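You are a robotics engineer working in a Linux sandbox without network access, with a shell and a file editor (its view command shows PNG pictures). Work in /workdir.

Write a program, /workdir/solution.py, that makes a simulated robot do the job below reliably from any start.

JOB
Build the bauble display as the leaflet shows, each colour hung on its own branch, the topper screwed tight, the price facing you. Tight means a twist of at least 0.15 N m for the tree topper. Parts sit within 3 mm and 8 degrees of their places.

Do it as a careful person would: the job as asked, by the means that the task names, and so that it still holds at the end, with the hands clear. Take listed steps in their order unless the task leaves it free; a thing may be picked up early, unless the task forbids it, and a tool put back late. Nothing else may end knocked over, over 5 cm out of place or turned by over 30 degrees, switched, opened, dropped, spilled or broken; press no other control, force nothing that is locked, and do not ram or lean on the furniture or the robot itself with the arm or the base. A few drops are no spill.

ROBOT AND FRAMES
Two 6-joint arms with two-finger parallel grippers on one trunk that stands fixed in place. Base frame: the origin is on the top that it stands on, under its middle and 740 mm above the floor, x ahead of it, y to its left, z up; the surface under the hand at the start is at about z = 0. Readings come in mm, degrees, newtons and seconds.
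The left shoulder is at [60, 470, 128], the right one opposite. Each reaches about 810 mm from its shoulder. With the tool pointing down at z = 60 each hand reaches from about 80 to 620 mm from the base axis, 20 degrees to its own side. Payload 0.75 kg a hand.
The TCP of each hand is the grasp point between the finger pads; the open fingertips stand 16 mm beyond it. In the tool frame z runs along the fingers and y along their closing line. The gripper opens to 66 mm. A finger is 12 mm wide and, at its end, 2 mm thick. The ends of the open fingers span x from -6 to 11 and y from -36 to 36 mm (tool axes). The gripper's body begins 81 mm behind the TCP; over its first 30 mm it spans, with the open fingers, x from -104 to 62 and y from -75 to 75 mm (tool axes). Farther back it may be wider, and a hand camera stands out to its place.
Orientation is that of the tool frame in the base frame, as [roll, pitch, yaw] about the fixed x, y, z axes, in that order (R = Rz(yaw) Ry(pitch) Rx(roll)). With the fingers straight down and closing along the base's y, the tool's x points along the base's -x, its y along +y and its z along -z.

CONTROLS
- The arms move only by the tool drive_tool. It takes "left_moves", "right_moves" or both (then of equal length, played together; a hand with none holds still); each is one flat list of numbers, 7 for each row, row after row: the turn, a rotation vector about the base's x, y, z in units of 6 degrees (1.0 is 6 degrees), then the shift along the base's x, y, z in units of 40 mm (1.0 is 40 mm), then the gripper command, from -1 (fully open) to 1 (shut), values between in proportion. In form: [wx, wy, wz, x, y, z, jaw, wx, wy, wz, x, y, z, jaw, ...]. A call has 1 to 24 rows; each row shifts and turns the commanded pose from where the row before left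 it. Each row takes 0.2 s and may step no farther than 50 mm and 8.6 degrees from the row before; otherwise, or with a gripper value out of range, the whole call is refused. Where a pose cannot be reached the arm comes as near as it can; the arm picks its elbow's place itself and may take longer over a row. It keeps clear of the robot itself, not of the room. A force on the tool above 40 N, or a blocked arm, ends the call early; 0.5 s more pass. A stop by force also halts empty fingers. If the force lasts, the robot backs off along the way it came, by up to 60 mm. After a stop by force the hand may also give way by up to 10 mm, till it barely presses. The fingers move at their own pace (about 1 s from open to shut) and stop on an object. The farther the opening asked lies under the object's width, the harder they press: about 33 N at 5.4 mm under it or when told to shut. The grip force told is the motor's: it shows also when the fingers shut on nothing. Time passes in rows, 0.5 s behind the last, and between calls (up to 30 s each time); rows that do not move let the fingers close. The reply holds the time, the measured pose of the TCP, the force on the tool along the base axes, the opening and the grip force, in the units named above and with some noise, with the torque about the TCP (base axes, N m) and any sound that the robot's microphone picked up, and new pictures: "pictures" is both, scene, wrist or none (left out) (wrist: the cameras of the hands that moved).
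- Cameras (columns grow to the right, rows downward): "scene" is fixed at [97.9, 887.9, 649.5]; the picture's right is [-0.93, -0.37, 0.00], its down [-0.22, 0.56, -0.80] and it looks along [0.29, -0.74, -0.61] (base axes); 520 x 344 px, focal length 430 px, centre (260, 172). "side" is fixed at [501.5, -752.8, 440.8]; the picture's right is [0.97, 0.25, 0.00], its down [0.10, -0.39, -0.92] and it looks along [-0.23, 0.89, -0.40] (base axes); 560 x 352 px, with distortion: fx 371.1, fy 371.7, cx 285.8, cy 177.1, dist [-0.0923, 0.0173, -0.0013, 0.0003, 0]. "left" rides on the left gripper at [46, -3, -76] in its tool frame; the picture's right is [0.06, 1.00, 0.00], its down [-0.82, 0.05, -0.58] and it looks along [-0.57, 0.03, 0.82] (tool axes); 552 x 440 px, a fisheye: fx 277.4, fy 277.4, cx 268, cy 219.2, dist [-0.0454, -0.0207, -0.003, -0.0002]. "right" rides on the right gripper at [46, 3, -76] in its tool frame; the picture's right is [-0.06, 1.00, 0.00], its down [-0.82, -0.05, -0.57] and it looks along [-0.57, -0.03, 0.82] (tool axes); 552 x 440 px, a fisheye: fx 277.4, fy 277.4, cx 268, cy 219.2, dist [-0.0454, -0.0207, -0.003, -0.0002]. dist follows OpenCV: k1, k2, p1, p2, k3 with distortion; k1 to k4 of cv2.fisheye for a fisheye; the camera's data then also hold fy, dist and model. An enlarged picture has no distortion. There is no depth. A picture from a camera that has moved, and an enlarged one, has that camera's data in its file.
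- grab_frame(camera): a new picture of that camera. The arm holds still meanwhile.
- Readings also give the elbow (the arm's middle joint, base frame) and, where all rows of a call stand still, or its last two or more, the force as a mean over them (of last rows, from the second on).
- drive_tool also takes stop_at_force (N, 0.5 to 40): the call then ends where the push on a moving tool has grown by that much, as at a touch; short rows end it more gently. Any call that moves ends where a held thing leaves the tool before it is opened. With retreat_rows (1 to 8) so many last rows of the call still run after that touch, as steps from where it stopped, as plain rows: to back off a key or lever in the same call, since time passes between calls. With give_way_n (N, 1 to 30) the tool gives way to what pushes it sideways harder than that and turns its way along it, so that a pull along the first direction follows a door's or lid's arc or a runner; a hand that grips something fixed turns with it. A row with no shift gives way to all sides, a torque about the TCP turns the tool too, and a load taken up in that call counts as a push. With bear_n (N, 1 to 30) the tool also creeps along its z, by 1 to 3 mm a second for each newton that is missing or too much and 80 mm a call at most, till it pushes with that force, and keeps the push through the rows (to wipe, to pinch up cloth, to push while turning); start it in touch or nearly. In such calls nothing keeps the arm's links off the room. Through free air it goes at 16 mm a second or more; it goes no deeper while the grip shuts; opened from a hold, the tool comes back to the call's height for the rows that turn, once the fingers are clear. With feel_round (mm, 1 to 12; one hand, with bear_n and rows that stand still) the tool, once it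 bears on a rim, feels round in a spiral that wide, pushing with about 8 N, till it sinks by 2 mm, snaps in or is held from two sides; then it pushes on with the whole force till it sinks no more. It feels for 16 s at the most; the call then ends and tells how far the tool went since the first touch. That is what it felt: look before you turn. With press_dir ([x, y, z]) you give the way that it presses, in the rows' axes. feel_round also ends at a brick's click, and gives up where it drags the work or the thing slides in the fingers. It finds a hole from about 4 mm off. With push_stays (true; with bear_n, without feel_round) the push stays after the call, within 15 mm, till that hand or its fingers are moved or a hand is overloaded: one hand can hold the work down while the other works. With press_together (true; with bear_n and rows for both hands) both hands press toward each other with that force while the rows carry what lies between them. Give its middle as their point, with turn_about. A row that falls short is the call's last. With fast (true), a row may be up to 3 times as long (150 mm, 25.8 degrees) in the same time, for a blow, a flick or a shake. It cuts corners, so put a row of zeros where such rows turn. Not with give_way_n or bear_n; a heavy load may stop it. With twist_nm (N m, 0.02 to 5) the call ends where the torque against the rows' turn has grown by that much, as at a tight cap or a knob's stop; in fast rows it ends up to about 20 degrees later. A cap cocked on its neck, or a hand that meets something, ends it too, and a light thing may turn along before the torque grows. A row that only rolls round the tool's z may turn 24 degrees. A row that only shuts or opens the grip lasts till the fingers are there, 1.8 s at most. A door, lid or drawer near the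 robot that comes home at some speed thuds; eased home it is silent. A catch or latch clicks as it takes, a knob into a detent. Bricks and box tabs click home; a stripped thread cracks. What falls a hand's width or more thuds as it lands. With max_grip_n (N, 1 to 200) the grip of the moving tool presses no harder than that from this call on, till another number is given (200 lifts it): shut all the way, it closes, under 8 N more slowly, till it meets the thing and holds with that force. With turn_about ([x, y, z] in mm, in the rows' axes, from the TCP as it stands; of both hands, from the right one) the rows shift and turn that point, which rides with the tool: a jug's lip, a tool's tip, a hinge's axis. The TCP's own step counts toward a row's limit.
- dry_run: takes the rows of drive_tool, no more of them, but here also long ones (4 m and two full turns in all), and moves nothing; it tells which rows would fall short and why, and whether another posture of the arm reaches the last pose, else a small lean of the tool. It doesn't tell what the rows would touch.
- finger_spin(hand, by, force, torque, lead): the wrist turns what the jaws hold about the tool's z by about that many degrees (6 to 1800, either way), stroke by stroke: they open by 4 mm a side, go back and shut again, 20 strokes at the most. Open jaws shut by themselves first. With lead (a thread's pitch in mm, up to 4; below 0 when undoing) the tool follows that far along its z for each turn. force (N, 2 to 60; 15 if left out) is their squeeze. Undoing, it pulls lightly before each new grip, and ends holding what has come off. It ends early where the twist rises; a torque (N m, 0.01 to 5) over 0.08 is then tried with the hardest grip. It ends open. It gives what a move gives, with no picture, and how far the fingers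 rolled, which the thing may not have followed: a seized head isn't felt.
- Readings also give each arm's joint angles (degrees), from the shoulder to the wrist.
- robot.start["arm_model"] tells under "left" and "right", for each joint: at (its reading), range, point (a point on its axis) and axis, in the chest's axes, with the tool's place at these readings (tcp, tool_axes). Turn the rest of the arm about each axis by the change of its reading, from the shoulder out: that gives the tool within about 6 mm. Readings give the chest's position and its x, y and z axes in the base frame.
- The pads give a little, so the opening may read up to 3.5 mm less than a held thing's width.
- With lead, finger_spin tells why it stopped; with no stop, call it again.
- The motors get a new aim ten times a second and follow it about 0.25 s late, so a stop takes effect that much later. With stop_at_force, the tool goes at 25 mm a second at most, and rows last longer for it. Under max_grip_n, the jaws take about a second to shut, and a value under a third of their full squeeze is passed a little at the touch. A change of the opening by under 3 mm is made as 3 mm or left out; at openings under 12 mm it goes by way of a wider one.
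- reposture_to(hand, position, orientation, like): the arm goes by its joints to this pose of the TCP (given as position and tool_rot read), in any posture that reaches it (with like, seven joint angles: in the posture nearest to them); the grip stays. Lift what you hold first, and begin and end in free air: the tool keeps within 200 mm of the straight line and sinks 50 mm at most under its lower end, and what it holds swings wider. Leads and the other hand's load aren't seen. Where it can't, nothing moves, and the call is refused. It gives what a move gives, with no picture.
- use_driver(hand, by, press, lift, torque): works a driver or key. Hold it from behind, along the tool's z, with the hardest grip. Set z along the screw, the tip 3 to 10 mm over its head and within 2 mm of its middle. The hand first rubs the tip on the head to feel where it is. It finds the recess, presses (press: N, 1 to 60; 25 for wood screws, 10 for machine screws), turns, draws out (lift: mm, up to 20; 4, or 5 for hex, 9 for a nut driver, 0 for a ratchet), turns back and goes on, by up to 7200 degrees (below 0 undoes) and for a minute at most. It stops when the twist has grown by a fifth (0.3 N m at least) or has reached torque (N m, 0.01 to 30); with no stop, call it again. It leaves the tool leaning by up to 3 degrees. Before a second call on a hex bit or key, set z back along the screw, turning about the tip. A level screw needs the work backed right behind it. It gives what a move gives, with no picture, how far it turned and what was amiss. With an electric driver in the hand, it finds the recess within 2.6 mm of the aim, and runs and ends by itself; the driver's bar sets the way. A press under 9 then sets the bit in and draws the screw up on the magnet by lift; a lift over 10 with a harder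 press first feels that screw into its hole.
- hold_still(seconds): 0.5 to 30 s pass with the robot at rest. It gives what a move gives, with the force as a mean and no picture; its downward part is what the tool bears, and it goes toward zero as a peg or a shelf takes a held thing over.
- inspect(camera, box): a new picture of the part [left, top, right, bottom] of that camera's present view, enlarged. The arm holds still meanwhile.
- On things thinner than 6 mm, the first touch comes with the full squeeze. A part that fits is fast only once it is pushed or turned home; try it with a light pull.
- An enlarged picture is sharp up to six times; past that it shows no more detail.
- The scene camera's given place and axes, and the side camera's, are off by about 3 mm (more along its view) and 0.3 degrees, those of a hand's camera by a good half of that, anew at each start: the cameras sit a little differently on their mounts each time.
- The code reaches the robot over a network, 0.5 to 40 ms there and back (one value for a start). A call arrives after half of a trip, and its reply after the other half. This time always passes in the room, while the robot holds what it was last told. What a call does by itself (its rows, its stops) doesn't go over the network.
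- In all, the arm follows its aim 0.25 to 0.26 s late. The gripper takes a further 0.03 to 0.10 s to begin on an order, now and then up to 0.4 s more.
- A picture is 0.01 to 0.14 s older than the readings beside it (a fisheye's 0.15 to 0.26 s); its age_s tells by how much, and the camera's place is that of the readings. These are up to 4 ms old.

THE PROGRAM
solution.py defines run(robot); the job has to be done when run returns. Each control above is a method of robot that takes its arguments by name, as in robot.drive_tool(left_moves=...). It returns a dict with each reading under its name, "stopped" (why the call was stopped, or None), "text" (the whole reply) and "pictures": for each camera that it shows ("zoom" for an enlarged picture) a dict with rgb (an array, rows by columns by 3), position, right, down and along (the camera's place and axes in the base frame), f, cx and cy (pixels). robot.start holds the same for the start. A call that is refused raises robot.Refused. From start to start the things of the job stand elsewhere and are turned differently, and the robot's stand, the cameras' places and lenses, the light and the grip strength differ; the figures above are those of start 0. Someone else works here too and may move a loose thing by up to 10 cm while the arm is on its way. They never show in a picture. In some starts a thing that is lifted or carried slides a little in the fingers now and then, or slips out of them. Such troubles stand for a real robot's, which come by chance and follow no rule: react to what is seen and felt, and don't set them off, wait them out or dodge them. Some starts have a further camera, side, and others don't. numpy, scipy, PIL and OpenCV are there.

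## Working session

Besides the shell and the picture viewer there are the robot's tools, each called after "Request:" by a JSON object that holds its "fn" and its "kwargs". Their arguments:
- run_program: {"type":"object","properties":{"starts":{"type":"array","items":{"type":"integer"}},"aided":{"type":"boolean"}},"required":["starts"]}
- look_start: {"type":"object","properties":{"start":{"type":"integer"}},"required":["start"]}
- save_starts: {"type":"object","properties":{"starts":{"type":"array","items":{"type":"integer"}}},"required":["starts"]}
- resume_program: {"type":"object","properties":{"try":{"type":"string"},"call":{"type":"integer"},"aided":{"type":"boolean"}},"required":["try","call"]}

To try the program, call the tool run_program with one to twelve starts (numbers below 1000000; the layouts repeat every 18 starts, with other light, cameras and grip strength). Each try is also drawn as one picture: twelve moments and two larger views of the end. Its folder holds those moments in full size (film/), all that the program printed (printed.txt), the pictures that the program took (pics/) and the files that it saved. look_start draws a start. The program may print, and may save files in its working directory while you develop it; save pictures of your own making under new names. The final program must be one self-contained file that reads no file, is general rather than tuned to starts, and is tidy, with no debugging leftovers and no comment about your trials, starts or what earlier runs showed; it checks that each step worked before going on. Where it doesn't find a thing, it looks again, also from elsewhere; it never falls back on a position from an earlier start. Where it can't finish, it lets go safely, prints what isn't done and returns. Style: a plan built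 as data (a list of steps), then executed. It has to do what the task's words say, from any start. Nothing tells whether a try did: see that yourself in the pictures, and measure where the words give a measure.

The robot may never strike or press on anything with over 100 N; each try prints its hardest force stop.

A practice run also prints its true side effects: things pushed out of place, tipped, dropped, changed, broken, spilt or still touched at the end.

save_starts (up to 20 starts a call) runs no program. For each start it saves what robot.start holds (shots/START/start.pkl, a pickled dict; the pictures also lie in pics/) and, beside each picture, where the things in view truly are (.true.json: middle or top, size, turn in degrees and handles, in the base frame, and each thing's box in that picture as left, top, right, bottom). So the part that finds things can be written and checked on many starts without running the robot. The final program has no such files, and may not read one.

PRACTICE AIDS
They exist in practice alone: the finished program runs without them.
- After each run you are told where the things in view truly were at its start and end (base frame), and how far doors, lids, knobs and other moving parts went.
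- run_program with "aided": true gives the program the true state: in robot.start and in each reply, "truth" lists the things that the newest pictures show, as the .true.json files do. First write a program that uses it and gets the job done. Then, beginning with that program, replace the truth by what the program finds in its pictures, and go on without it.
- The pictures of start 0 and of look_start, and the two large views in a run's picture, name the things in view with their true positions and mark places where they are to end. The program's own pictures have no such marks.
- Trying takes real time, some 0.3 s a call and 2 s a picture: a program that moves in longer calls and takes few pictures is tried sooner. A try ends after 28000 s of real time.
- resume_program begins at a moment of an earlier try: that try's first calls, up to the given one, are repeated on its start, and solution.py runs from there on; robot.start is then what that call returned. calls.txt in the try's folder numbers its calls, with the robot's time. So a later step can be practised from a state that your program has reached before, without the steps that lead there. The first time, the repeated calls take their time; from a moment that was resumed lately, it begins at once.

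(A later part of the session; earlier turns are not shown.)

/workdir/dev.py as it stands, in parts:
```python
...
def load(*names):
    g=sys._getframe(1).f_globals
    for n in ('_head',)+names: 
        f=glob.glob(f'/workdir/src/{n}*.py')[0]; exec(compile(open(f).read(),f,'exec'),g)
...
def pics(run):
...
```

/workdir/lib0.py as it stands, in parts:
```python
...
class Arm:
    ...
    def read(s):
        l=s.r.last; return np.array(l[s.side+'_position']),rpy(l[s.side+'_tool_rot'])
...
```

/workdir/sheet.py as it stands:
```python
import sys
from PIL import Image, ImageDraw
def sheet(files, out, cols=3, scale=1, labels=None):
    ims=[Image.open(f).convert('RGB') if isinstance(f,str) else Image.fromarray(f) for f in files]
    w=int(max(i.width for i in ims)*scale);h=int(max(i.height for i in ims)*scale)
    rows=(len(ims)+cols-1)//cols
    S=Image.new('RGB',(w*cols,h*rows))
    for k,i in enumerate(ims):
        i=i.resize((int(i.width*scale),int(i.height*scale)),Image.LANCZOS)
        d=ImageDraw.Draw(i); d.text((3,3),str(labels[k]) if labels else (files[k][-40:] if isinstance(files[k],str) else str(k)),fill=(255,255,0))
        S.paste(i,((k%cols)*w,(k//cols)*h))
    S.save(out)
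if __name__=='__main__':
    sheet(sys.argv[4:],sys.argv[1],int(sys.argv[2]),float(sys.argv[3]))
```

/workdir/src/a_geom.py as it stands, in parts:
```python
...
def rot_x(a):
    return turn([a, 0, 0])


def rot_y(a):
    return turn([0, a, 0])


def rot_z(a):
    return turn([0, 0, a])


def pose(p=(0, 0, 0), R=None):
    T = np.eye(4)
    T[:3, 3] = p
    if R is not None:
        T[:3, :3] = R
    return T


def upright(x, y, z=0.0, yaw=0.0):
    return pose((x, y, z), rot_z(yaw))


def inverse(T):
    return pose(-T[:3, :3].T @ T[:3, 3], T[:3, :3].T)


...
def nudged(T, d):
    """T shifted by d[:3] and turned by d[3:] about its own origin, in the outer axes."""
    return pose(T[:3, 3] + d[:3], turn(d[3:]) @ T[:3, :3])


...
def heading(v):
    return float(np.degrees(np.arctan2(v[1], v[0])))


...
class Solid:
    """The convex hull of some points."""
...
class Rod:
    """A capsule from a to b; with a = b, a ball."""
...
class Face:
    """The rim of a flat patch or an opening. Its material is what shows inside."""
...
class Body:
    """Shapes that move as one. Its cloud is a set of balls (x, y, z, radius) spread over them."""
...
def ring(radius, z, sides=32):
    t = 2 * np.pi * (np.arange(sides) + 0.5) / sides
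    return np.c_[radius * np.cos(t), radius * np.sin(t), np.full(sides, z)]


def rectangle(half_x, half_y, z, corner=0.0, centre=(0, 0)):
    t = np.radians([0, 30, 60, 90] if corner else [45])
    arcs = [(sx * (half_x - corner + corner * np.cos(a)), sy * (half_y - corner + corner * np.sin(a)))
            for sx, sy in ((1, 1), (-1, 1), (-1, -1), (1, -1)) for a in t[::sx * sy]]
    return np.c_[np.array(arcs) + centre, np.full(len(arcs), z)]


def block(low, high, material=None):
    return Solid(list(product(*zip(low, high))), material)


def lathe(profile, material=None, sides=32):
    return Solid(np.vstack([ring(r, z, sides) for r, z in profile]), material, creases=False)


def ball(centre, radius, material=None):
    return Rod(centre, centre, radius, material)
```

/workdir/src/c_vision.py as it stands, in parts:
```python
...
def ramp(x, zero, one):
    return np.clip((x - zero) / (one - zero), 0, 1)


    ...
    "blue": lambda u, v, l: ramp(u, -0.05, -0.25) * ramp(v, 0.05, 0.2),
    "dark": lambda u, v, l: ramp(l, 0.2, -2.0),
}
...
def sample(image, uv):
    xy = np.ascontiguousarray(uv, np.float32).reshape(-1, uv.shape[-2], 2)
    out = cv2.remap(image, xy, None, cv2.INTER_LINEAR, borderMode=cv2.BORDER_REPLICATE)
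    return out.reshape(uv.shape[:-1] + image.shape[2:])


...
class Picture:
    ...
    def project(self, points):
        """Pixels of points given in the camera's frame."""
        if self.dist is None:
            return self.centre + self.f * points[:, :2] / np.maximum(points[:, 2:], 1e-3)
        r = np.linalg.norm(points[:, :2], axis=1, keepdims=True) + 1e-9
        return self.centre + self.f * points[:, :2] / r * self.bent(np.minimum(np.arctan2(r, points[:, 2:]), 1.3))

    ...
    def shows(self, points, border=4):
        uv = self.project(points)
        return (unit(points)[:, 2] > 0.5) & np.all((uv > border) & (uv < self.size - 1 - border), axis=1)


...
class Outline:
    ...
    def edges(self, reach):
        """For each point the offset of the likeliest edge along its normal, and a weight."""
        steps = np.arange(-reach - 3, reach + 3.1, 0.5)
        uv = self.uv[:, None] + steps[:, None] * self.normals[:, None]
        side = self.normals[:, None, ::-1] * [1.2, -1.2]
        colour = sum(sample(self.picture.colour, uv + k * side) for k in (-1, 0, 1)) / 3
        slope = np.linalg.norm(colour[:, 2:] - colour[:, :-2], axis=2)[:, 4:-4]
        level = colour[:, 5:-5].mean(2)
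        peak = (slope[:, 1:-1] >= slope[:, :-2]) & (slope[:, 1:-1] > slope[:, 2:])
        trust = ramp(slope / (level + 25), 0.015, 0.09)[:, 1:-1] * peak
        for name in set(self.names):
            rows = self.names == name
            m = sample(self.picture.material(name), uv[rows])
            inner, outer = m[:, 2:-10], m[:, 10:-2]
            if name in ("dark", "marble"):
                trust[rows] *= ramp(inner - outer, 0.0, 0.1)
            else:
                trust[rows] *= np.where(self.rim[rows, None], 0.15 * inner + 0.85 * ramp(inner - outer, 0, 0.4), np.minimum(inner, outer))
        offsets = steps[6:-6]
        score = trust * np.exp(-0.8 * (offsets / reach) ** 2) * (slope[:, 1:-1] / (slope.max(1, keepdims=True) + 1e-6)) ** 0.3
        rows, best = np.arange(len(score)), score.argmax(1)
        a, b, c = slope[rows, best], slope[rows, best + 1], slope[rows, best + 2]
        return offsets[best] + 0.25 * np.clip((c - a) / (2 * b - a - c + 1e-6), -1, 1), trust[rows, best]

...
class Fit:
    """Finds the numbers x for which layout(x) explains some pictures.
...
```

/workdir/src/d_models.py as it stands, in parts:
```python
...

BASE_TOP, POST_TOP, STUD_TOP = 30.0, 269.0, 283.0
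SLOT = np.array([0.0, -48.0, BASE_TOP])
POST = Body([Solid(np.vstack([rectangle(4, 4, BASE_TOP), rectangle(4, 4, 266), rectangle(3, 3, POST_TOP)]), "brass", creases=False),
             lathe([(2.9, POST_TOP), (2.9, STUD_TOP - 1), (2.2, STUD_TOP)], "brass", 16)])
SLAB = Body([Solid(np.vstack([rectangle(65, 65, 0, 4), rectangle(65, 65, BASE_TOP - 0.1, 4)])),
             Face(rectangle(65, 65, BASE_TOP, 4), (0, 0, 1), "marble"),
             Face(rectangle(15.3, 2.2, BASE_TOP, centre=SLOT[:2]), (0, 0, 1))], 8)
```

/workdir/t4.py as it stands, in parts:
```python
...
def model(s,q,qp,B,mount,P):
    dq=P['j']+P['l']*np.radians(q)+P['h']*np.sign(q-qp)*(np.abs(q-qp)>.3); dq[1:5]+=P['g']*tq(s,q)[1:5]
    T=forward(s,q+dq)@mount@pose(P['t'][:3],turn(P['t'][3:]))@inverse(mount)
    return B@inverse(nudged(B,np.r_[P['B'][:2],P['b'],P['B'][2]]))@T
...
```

View /workdir/v/a.png

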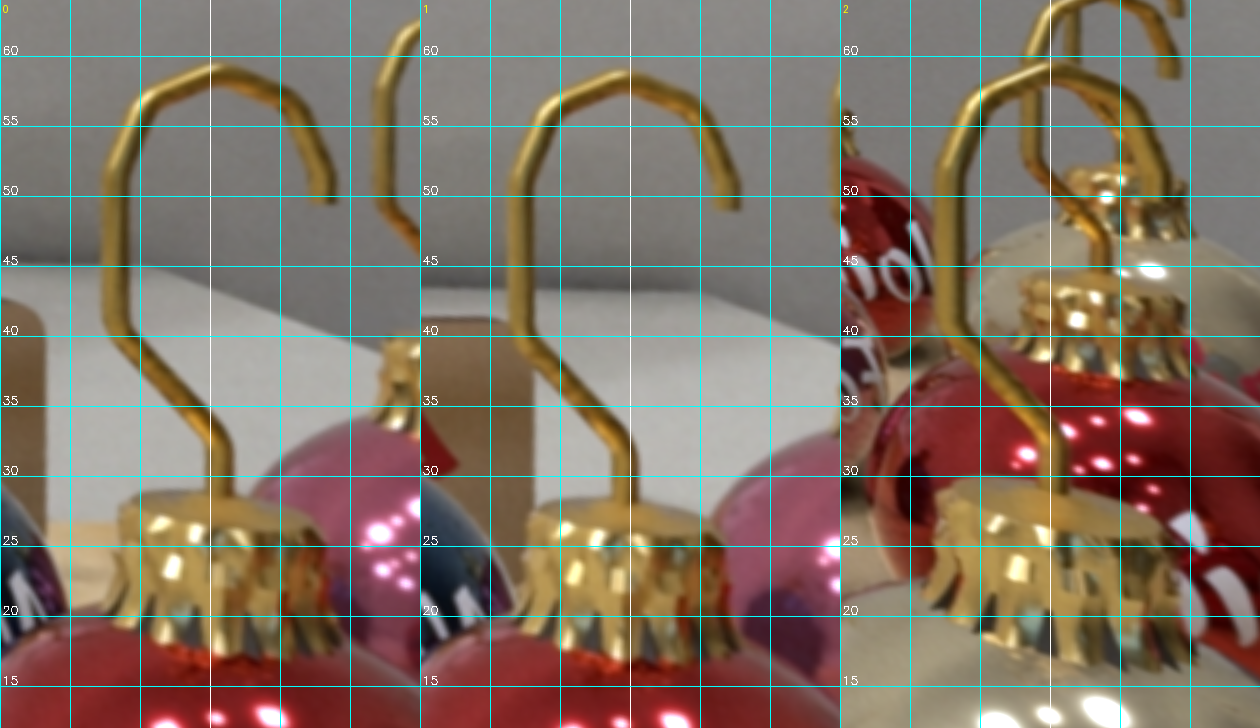

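```bash
cd /workdir
python - <<'E'
s=open('src/d_models.py').read()
s=s[:s.index('BASE_TOP, POST_TOP')]+'''BASE_TOP, POST_TOP, STUD_TOP = 30.0, 269.0, 283.0
TRAY_TOP = 8.0
SLOT = np.array([0.0, -48.0, BASE_TOP])
POST = Body([Solid(np.vstack([rectangle(4, 4, BASE_TOP), rectangle(4, 4, 266), rectangle(3, 3, POST_TOP)]), "brass", creases=False),
             lathe([(2.9, POST_TOP), (2.9, STUD_TOP - 1), (2.2, STUD_TOP)], "brass", 16)])
SLAB = Body([Solid(np.vstack([rectangle(65, 65, 0, 4), rectangle(65, 65, BASE_TOP - 0.1, 4)])),
             Face(rectangle(65, 65, BASE_TOP, 4), (0, 0, 1), "marble"),
             Face(rectangle(15.3, 2.2, BASE_TOP, centre=SLOT[:2]), (0, 0, 1))], 8)


def spun(step, rest=pose(), whole=360):
    return [upright(0, 0, 0, yaw) @ rest for yaw in np.arange(0, whole, step)]


class Model:
    """A kind of part.

    probes: for each material, points of the part that show it from any side.
    standing, lying: its poses at the origin as it is laid out, and as it may be after a fall.
    """

    def __init__(self, kind, shapes, probes, standing, lying=()):
        self.kind, self.body, self.standing, self.lying = kind, Body(shapes), list(standing), list(lying)
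        self.probes = {material: np.asarray(points, float) for material, points in probes.items()}


def sleeve(height):
    half = height / 2
    shapes = [lathe([(11, -half), (11, half)], "brown"), Face(ring(6.3, half, 16), (0, 0, 1)), Face(ring(6.3, -half, 16), (0, 0, -1))]
    return Model("sleeve", shapes, {"brown": np.vstack([ring(7, z, 4) for z in np.linspace(3 - half, half - 8, 5)])},
                 [pose((0, 0, half))], spun(15, pose((0, 0, 11), rot_y(90)), 180))


def branch(hangers):
    beads = np.array([(side * (x + d), 0, 0) for side in (1, -1) for x in hangers for d in (-13, 13)])
    end = beads[:, 0].max()
    shapes = [block((-12, -12, -7), (12, 12, 7), "green"), Rod((12, 0, 0), (end, 0, 0), 3, "green"), Rod((-12, 0, 0), (-end, 0, 0), 3, "green")]
    shapes += [ball(bead, 5, "wood") for bead in beads] + [Face(rectangle(4.15, 4.15, z), (0, 0, z / 7)) for z in (7, -7)]
    rod = [(side * x, 0, 0) for side in (1, -1) for x in (20, *hangers)]
    return Model("branch", shapes, {"green": np.vstack([rectangle(8, 8, 3), rod]), "wood": beads}, spun(2, pose((0, 0, 7)), 180))


def topper():
    shapes = [lathe([(12, 0), (12, 10), (8, 12.5)], "brass"),
              lathe([(8, 12.5), (14, 18), (16.6, 26), (15.5, 32), (5, 47)], "brass", 12),
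              lathe([(5, 47), (7.5, 52), (4, 57)], "brass", 16), lathe([(4, 57), (1.1, 82)], "brass", 12)]
    probes = np.vstack([ring(8, 4, 4), ring(12, 26, 6), [(0, 0, 40), (0, 0, 52), (0, 0, 62)]])
    return Model("topper", shapes, {"brass": probes}, [pose()], spun(15, pose((-26, 0, 12), rot_y(80))))


ARC = np.array([0.0, 0.0, 51.0])
HOOK = np.array([(x, 0, z) for x, z in [(0, 27.5), (0, 32.5), (-7.5, 40.5), (-7.5, 51), (-5.3, 56.3), (0, 58.5), (5.3, 56.3), (7.5, 51), (7.5, 50)]])


def bauble(colour):
    shapes = [ball((0, 0, 0), 20, colour), lathe([(7.5, 18.5), (6.2, 27.5)], "brass", 12)]
    shapes += [Rod(a, b, 0.8, "brass") for a, b in zip(HOOK, HOOK[1:])]
    lying = [T for roll in (90, -90) for T in spun(20, pose((0, 0, 20), rot_y(109) @ rot_z(roll)))]
    return Model("bauble", shapes, {colour: np.vstack([ring(14, 0, 8), ring(8, -8, 4)]), "brass": ring(3, 25, 4)},
                 [upright(0, 0, 27, 90)], lying)


TAB = 10.0


def tag():
    plate = rectangle(29, 16.5, 0, 5, (0, TAB + 16.5))[:, [0, 2, 1]]
    shapes = [Solid(np.vstack([plate + (0, y, 0) for y in (-2, 2)]), "plywood"), block((-15, -2, 0), (15, 2, TAB), "plywood")]
    writing = [(x, -2, z) for x in range(-16, 17, 4) for z in (21, 26, 31)]
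    rim = [(x, -2, z) for x in (-25, 25) for z in (16, 26, 36)] + [(x, -2, 40) for x in (-15, 0, 15)]
    lying = [T for face in (90, -90) for T in spun(10, pose((0, 0, 2), rot_x(face)) @ pose((0, 0, -26)))]
    return Model("tag", shapes, {"print": writing, "plywood": rim}, spun(10, pose()), lying)
'''
open('src/d_models.py','w').write(s)
s=open('src/c_vision.py').read()
s=s.replace('''    "dark": lambda''','''    "gold": lambda u, v, l: ramp(u, -0.1, -0.03) * ramp(u, 0.3, 0.2) * ramp(v, 0.05, -0.03) * ramp(v, -0.5, -0.35),
    "plywood": lambda u, v, l: ramp(u, 0.04, 0.12) * ramp(u, 0.6, 0.45) * ramp(v, -0.03, -0.12) * ramp(v, -0.55, -0.4),
    "print": lambda u, v, l: 3 * ramp(u, 0.4, 0.7),
    "dark": lambda''')
s=s.replace('''            if name in ("dark", "marble"):
                trust[rows] *= ramp(inner - outer, 0.0, 0.1)
''','''            if name in ("dark", "marble"):
                trust[rows] *= ramp(inner - outer, 0.0, 0.1)
            elif name in ("gold", "plywood"):
                trust[rows] *= 0.3 + 0.7 * inner
''')
s+='''

def fit_body(picture, shapes, place, spread, cover=(), **options):
    """The pose near a guess at which some shapes lie on their edges in a picture."""
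    eye = inverse(picture.camera)
    hidden = picture.cover + [(other, eye @ at, 0.5) for other, at in cover]
    fit = Fit(lambda x: [(picture, [(shapes, eye @ nudged(place, x))], hidden)], spread, **options)
    return nudged(place, fit.x), fit


def likeness(picture, probes, places):
    """For each of some poses, how well a part's probes show their materials."""
    seen, score = inverse(picture.camera) @ places, 1.0
    for material, points in probes.items():
        points = (points @ seen[:, :3, :3].transpose(0, 2, 1) + seen[:, None, :3, 3]).reshape(-1, 3)
        values = sample(picture.material(material), picture.project(points).reshape(len(places), -1, 2))
        score = score * np.minimum(1, (values * picture.shows(points).reshape(values.shape)).mean(1))
    return score


def sightings(picture, model, rests, spots, most):
    """The likeliest poses of a part that rests in one of some ways at one of some spots."""
    material, points = next(iter(model.probes.items()))
    places = np.tile(rests[0], (len(spots), 1, 1))
    places[:, :2, 3] += spots
    spots = spots[likeness(picture, {material: points.mean(0)[None] + ring(4, 0, 4)}, places) > 0.2]
    if not len(spots):
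        return []
    places = np.tile(np.array(rests), (len(spots), 1, 1, 1))
    places[:, :, :2, 3] += spots[:, None]
    places = places.reshape(-1, 4, 4)
    score = np.hstack([likeness(picture, model.probes, part) for part in np.array_split(places, 1 + len(places) // 20000)])
    found = []
    while score.max() > 0.35 and len(found) < most:
        near = np.linalg.norm(places[:, :2, 3] - places[score.argmax(), :2, 3], axis=1) < 20
        best = np.flatnonzero(near & (score > 0.95 * score.max()))
        found.append(places[best[np.linalg.norm(places[best, :2, 3] - places[best, :2, 3].mean(0), axis=1).argmin()]])
        score[near] = 0
    return found
'''
open('src/c_vision.py','w').write(s)
E
cat > t15.py <<'E'
from dev import *
load('a_','b_','c_','d_')
from sheet import sheet
import time
M=dict(long=sleeve(75),short=sleeve(36),b1=branch((66,124)),b2=branch((99,)),b3=branch((75,)),b4=branch((51,)),top=topper(),tag=tag(),**{c:bauble(c) for c in ('red','gold','blue','pink')})
spots=np.array(list(product(np.arange(100,520,2.5),np.arange(-300,540,2.5))))
if __name__=='__main__':
  for run in sys.argv[1:]:
    P,X=pics(run)
    for i in X['views']:
        t=time.time(); out=[]; p=P[i]
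        for n,m in M.items():
            for pl in sightings(p,m,m.standing,spots,6):
                T,f=fit_body(p,m.body.shapes,pl,[5,5,1.5,.3,.3,15 if m.kind=='bauble' else 5],reaches=(6,4,2.5,2))
                out.append(f"{n}({T[0,3]:.0f},{T[1,3]:.0f},{heading(T[:,0]):.0f}) {likeness(p,m.probes,T[None])[0]:.2f}/{f.support[0]:.2f}")
        print(i,round(time.time()-t,1),'; '.join(out))
E
python t15.py 010_start0
```

```text
Traceback (most recent call last):
  File "/workdir/t15.py", line 13, in <module>
    for pl in sightings(p,m,m.standing,spots,6):
              ~~~~~~~~~^^^^^^^^^^^^^^^^^^^^^^^^
  File "/workdir/src/c_vision.py", line 248, in sightings
    spots = spots[likeness(picture, {material: points.mean(0)[None] + ring(4, 0, 4)}, places) > 0.2]
                  ~~~~~~~~^^^^^^^^^^^^^^^^^^^^^^^^^^^^^^^^^^^^^^^^^^^^^^^^^^^^^^^^^^^^^^^^^^^
  File "/workdir/src/c_vision.py", line 238, in likeness
    values = sample(picture.material(material), picture.project(points).reshape(len(places), -1, 2))
  File "/workdir/src/c_vision.py", line 35, in sample
    out = cv2.remap(image, xy, None, cv2.INTER_LINEAR, borderMode=cv2.BORDER_REPLICATE)
cv2.error: OpenCV(4.12.0) /io/opencv/modules/imgproc/src/imgwarp.cpp:1713: error: (-215:Assertion failed) dst.cols < SHRT_MAX && dst.rows < SHRT_MAX && src.cols < SHRT_MAX && src.rows < SHRT_MAX in function 'remap'
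```

```bash
cd /workdir && ls && wc -l src/*.py && cat src/_head.py src/a_geom.py
```

```text
cal_006_start0.pkl
cal_006_start13.pkl
cal_006_start5.pkl
dev.py
e1.py
e2.py
e3.py
exp_common.py
g.py
kin.py
lib0.py
mk.sh
mock.py
mos.py
pics
runs
sheet.py
shots
solution.py
src
start0
t1.py
t10.py
t11.py
t12.py
t13.py
t14.py
t15.py
t2.py
t3.py
t4.py
t5.py
t6.py
t7.py
t8.py
t9.py
v
zs.py
    9 src/_head.py
  248 src/a_geom.py
   77 src/b_kin.py
  261 src/c_vision.py
  100 src/d_models.py
  222 src/e_arm.py
  110 src/f_cell.py
 1027 total
from functools import lru_cache
from itertools import product

import cv2
import numpy as np
from scipy.optimize import least_squares
from scipy.spatial import ConvexHull
from scipy.spatial.transform import Rotation

# ---------------------------------------------------------------- poses

def turn(vector):
    """Rotation matrix of a rotation vector in degrees."""
    return cv2.Rodrigues(np.radians(np.asarray(vector, float)))[0]


def turn_vector(R):
    return np.degrees(Rotation.from_matrix(R).as_rotvec())


def rot_x(a):
    return turn([a, 0, 0])


def rot_y(a):
    return turn([0, a, 0])


def rot_z(a):
    return turn([0, 0, a])


def pose(p=(0, 0, 0), R=None):
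    T = np.eye(4)
    T[:3, 3] = p
    if R is not None:
        T[:3, :3] = R
    return T


def upright(x, y, z=0.0, yaw=0.0):
    return pose((x, y, z), rot_z(yaw))


def inverse(T):
    return pose(-T[:3, :3].T @ T[:3, 3], T[:3, :3].T)


def carry(T, points):
    return np.asarray(points, float) @ T[:3, :3].T + T[:3, 3]


def shifted(T, d):
    return pose(T[:3, 3] + d, T[:3, :3])


def nudged(T, d):
    """T shifted by d[:3] and turned by d[3:] about its own origin, in the outer axes."""
    return pose(T[:3, 3] + d[:3], turn(d[3:]) @ T[:3, :3])


def difference(A, B):
    """The nudge that takes B to A."""
    return np.r_[A[:3, 3] - B[:3, 3], turn_vector(A[:3, :3] @ B[:3, :3].T)]


def heading(v):
    return float(np.degrees(np.arctan2(v[1], v[0])))


def wrap(a, period=360.0):
    return (a + period / 2) % period - period / 2


def unit(v):
    v = np.asarray(v, float)
    return v / (np.linalg.norm(v, axis=-1, keepdims=True) + 1e-12)


def lean(T):
    """Degrees between the z axis of T and the vertical."""
    return float(np.degrees(np.arccos(np.clip(T[2, 2], -1, 1))))


def pointing(azimuth, tilt):
    """Tool axes with the fingers tilted from straight down toward an azimuth, closing level."""
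    return rot_z(azimuth) @ rot_y(180 - tilt)


# ---------------------------------------------------------------- shapes
# Every shape gives its outline as seen from an eye, what it hides, distances to it, and a cloud.

def along_edges(a, b, spacing):
    """Points spread over the segments a-b, and the segment that each belongs to."""
    counts = np.maximum(1, np.round(np.linalg.norm(b - a, axis=1) / spacing)).astype(int)
    index = np.repeat(np.arange(len(a)), counts)
    step = np.arange(len(index)) - np.repeat(np.cumsum(counts) - counts, counts)
    return a[index] + ((step + 0.5) / counts[index])[:, None] * (b - a)[index], index


class Solid:
    """The convex hull of some points."""

    def __init__(self, points, material=None, creases=True):
        self.material, self.creases = material, creases
        self.corners = np.asarray(points, float)
        hull = ConvexHull(self.corners)
        self.planes = np.unique(np.round(hull.equations, 6), axis=0)
        edges = []
        for i, (face, neighbours) in enumerate(zip(hull.simplices, hull.neighbors)):
            for k, j in enumerate(neighbours):
                if j > i and hull.equations[i, :3] @ hull.equations[j, :3] < 0.99999:
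                    edges.append((face[k - 1], face[k - 2], i, j))
        a, b, i, j = np.array(edges).T
        self.a, self.b = self.corners[a], self.corners[b]
        self.n1, self.n2 = hull.equations[i, :3], hull.equations[j, :3]

    def outline(self, eye, spacing):
        sight = unit(eye - self.a)
        f1, f2 = (sight * self.n1).sum(1), (sight * self.n2).sum(1)
        rim = (f1 > 0) != (f2 > 0)
        sharp = (self.n1 * self.n2).sum(1) < 0.6
        keep = rim | (sharp & (np.minimum(f1, f2) > 0.15) & self.creases)
        points, i = along_edges(self.a[keep], self.b[keep], spacing)
        return points, unit(self.b - self.a)[keep][i], unit(self.n1 + self.n2)[keep][i], rim[keep][i]

    def hides(self, eye, points, margin):
        start = self.planes[:, :3] @ eye + self.planes[:, 3] - margin
        slope = (points - eye) @ self.planes[:, :3].T
        t = -start / np.where(np.abs(slope) < 1e-9, 1e-9, slope)
        enter = np.where(slope < 0, t, 0).max(1)
        leave = np.where(slope >= 0, t, 1).min(1)
        return enter < np.minimum(leave, 1)

    def distance(self, points):
        return (points @ self.planes[:, :3].T + self.planes[:, 3]).max(1)

    def cloud(self, spacing):
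        points = np.vstack([self.corners, along_edges(self.a, self.b, spacing)[0]])
        points = points[np.unique(np.round(points / (0.7 * spacing)), axis=0, return_index=True)[1]]
        return np.c_[points, np.zeros(len(points))]


class Rod:
    """A capsule from a to b; with a = b, a ball."""

    def __init__(self, a, b, radius, material=None):
        self.a, self.b = np.asarray(a, float), np.asarray(b, float)
        self.radius, self.material = radius, material
        self.length = np.linalg.norm(self.b - self.a)

    def outline(self, eye, spacing):
        if self.length > 0:
            axis = unit(self.b - self.a)
            centres = along_edges(self.a[None], self.b[None], spacing)[0]
            toward = eye - self.a - axis * ((eye - self.a) @ axis)
            side = unit(np.cross(axis, toward))
            across = np.repeat([side, -side], len(centres), axis=0)
            centres = np.vstack([centres, centres])
            tangents = np.tile(axis, (len(centres), 1))
        else:
            toward = eye - self.a
            u = unit(np.cross(toward, [0.3, 0.5, 0.8]))
            v = unit(np.cross(toward, u))
            t = np.linspace(0, 2 * np.pi, max(8, int(2 * np.pi * self.radius / spacing)), endpoint=False)[:, None]
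            across, tangents, centres = np.cos(t) * u + np.sin(t) * v, np.cos(t) * v - np.sin(t) * u, self.a
        s = min(self.radius / (np.linalg.norm(toward) + 1e-9), 0.99)
        out = across * np.sqrt(1 - s * s) + unit(toward) * s
        return centres + self.radius * out, tangents, out, np.ones(len(out), bool)

    def hides(self, eye, points, margin):
        ray, axis, gap = points - eye, self.b - self.a, eye - self.a
        rr, ra, aa = (ray * ray).sum(1), ray @ axis, axis @ axis
        s = np.clip((rr * (gap @ axis) - ra * (ray @ gap)) / (rr * aa - ra * ra + 1e-9), 0, 1)
        t = np.clip((s * ra - ray @ gap) / rr, 0, 1)
        return self.distance(eye + t[:, None] * ray) < margin

    def distance(self, points):
        axis = self.b - self.a
        s = np.clip((points - self.a) @ axis / (axis @ axis + 1e-9), 0, 1)
        return np.linalg.norm(points - self.a - s[:, None] * axis, axis=1) - self.radius

    def cloud(self, spacing):
        spine = np.linspace(self.a, self.b, 1 + int(np.ceil(self.length / max(spacing, self.radius / 2))))
        return np.c_[spine, np.full(len(spine), self.radius)]


class Face:
    """The rim of a flat patch or an opening. Its material is what shows inside."""

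    def __init__(self, corners, normal, material="dark"):
        self.a = np.asarray(corners, float)
        self.b = np.roll(self.a, -1, axis=0)
        self.normal, self.material = np.asarray(normal, float), material

    def outline(self, eye, spacing):
        keep = unit(eye - self.a) @ self.normal > 0.15
        points, i = along_edges(self.a[keep], self.b[keep], spacing)
        tangents = unit(self.b - self.a)[keep][i]
        out = np.cross(tangents, self.normal)
        out *= np.sign(((points - self.a.mean(0)) * out).sum(1))[:, None]
        return points, tangents, out, np.ones(len(out), bool)

    def hides(self, eye, points, margin):
        return np.zeros(len(points), bool)

    def distance(self, points):
        return np.full(len(points), np.inf)

    def cloud(self, spacing):
        return np.zeros((0, 4))


class Body:
    """Shapes that move as one. Its cloud is a set of balls (x, y, z, radius) spread over them."""

    def __init__(self, shapes, spacing=5.0):
        self.shapes = shapes
        self.cloud = np.vstack([shape.cloud(spacing) for shape in shapes])
        self.low = (self.cloud[:, :3] - self.cloud[:, 3:]).min(0)
        self.high = (self.cloud[:, :3] + self.cloud[:, 3:]).max(0)

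    def cloud_at(self, place):
        return np.c_[carry(place, self.cloud[:, :3]), self.cloud[:, 3]]

    def gap(self, place, cloud, most=40.0):
        """The distance from this body at a place to a cloud, told up to a limit."""
        points, radii = (cloud[:, :3] - place[:3, 3]) @ place[:3, :3], cloud[:, 3]
        near = np.maximum(self.low - points, points - self.high).max(1) - radii < most
        if not near.any():
            return most
        return min(most, *((shape.distance(points[near]) - radii[near]).min() for shape in self.shapes))


def ring(radius, z, sides=32):
    t = 2 * np.pi * (np.arange(sides) + 0.5) / sides
    return np.c_[radius * np.cos(t), radius * np.sin(t), np.full(sides, z)]


def rectangle(half_x, half_y, z, corner=0.0, centre=(0, 0)):
    t = np.radians([0, 30, 60, 90] if corner else [45])
    arcs = [(sx * (half_x - corner + corner * np.cos(a)), sy * (half_y - corner + corner * np.sin(a)))
            for sx, sy in ((1, 1), (-1, 1), (-1, -1), (1, -1)) for a in t[::sx * sy]]
    return np.c_[np.array(arcs) + centre, np.full(len(arcs), z)]


def block(low, high, material=None):
    return Solid(list(product(*zip(low, high))), material)


def lathe(profile, material=None, sides=32):
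    return Solid(np.vstack([ring(r, z, sides) for r, z in profile]), material, creases=False)


def ball(centre, radius, material=None):
    return Rod(centre, centre, radius, material)
```

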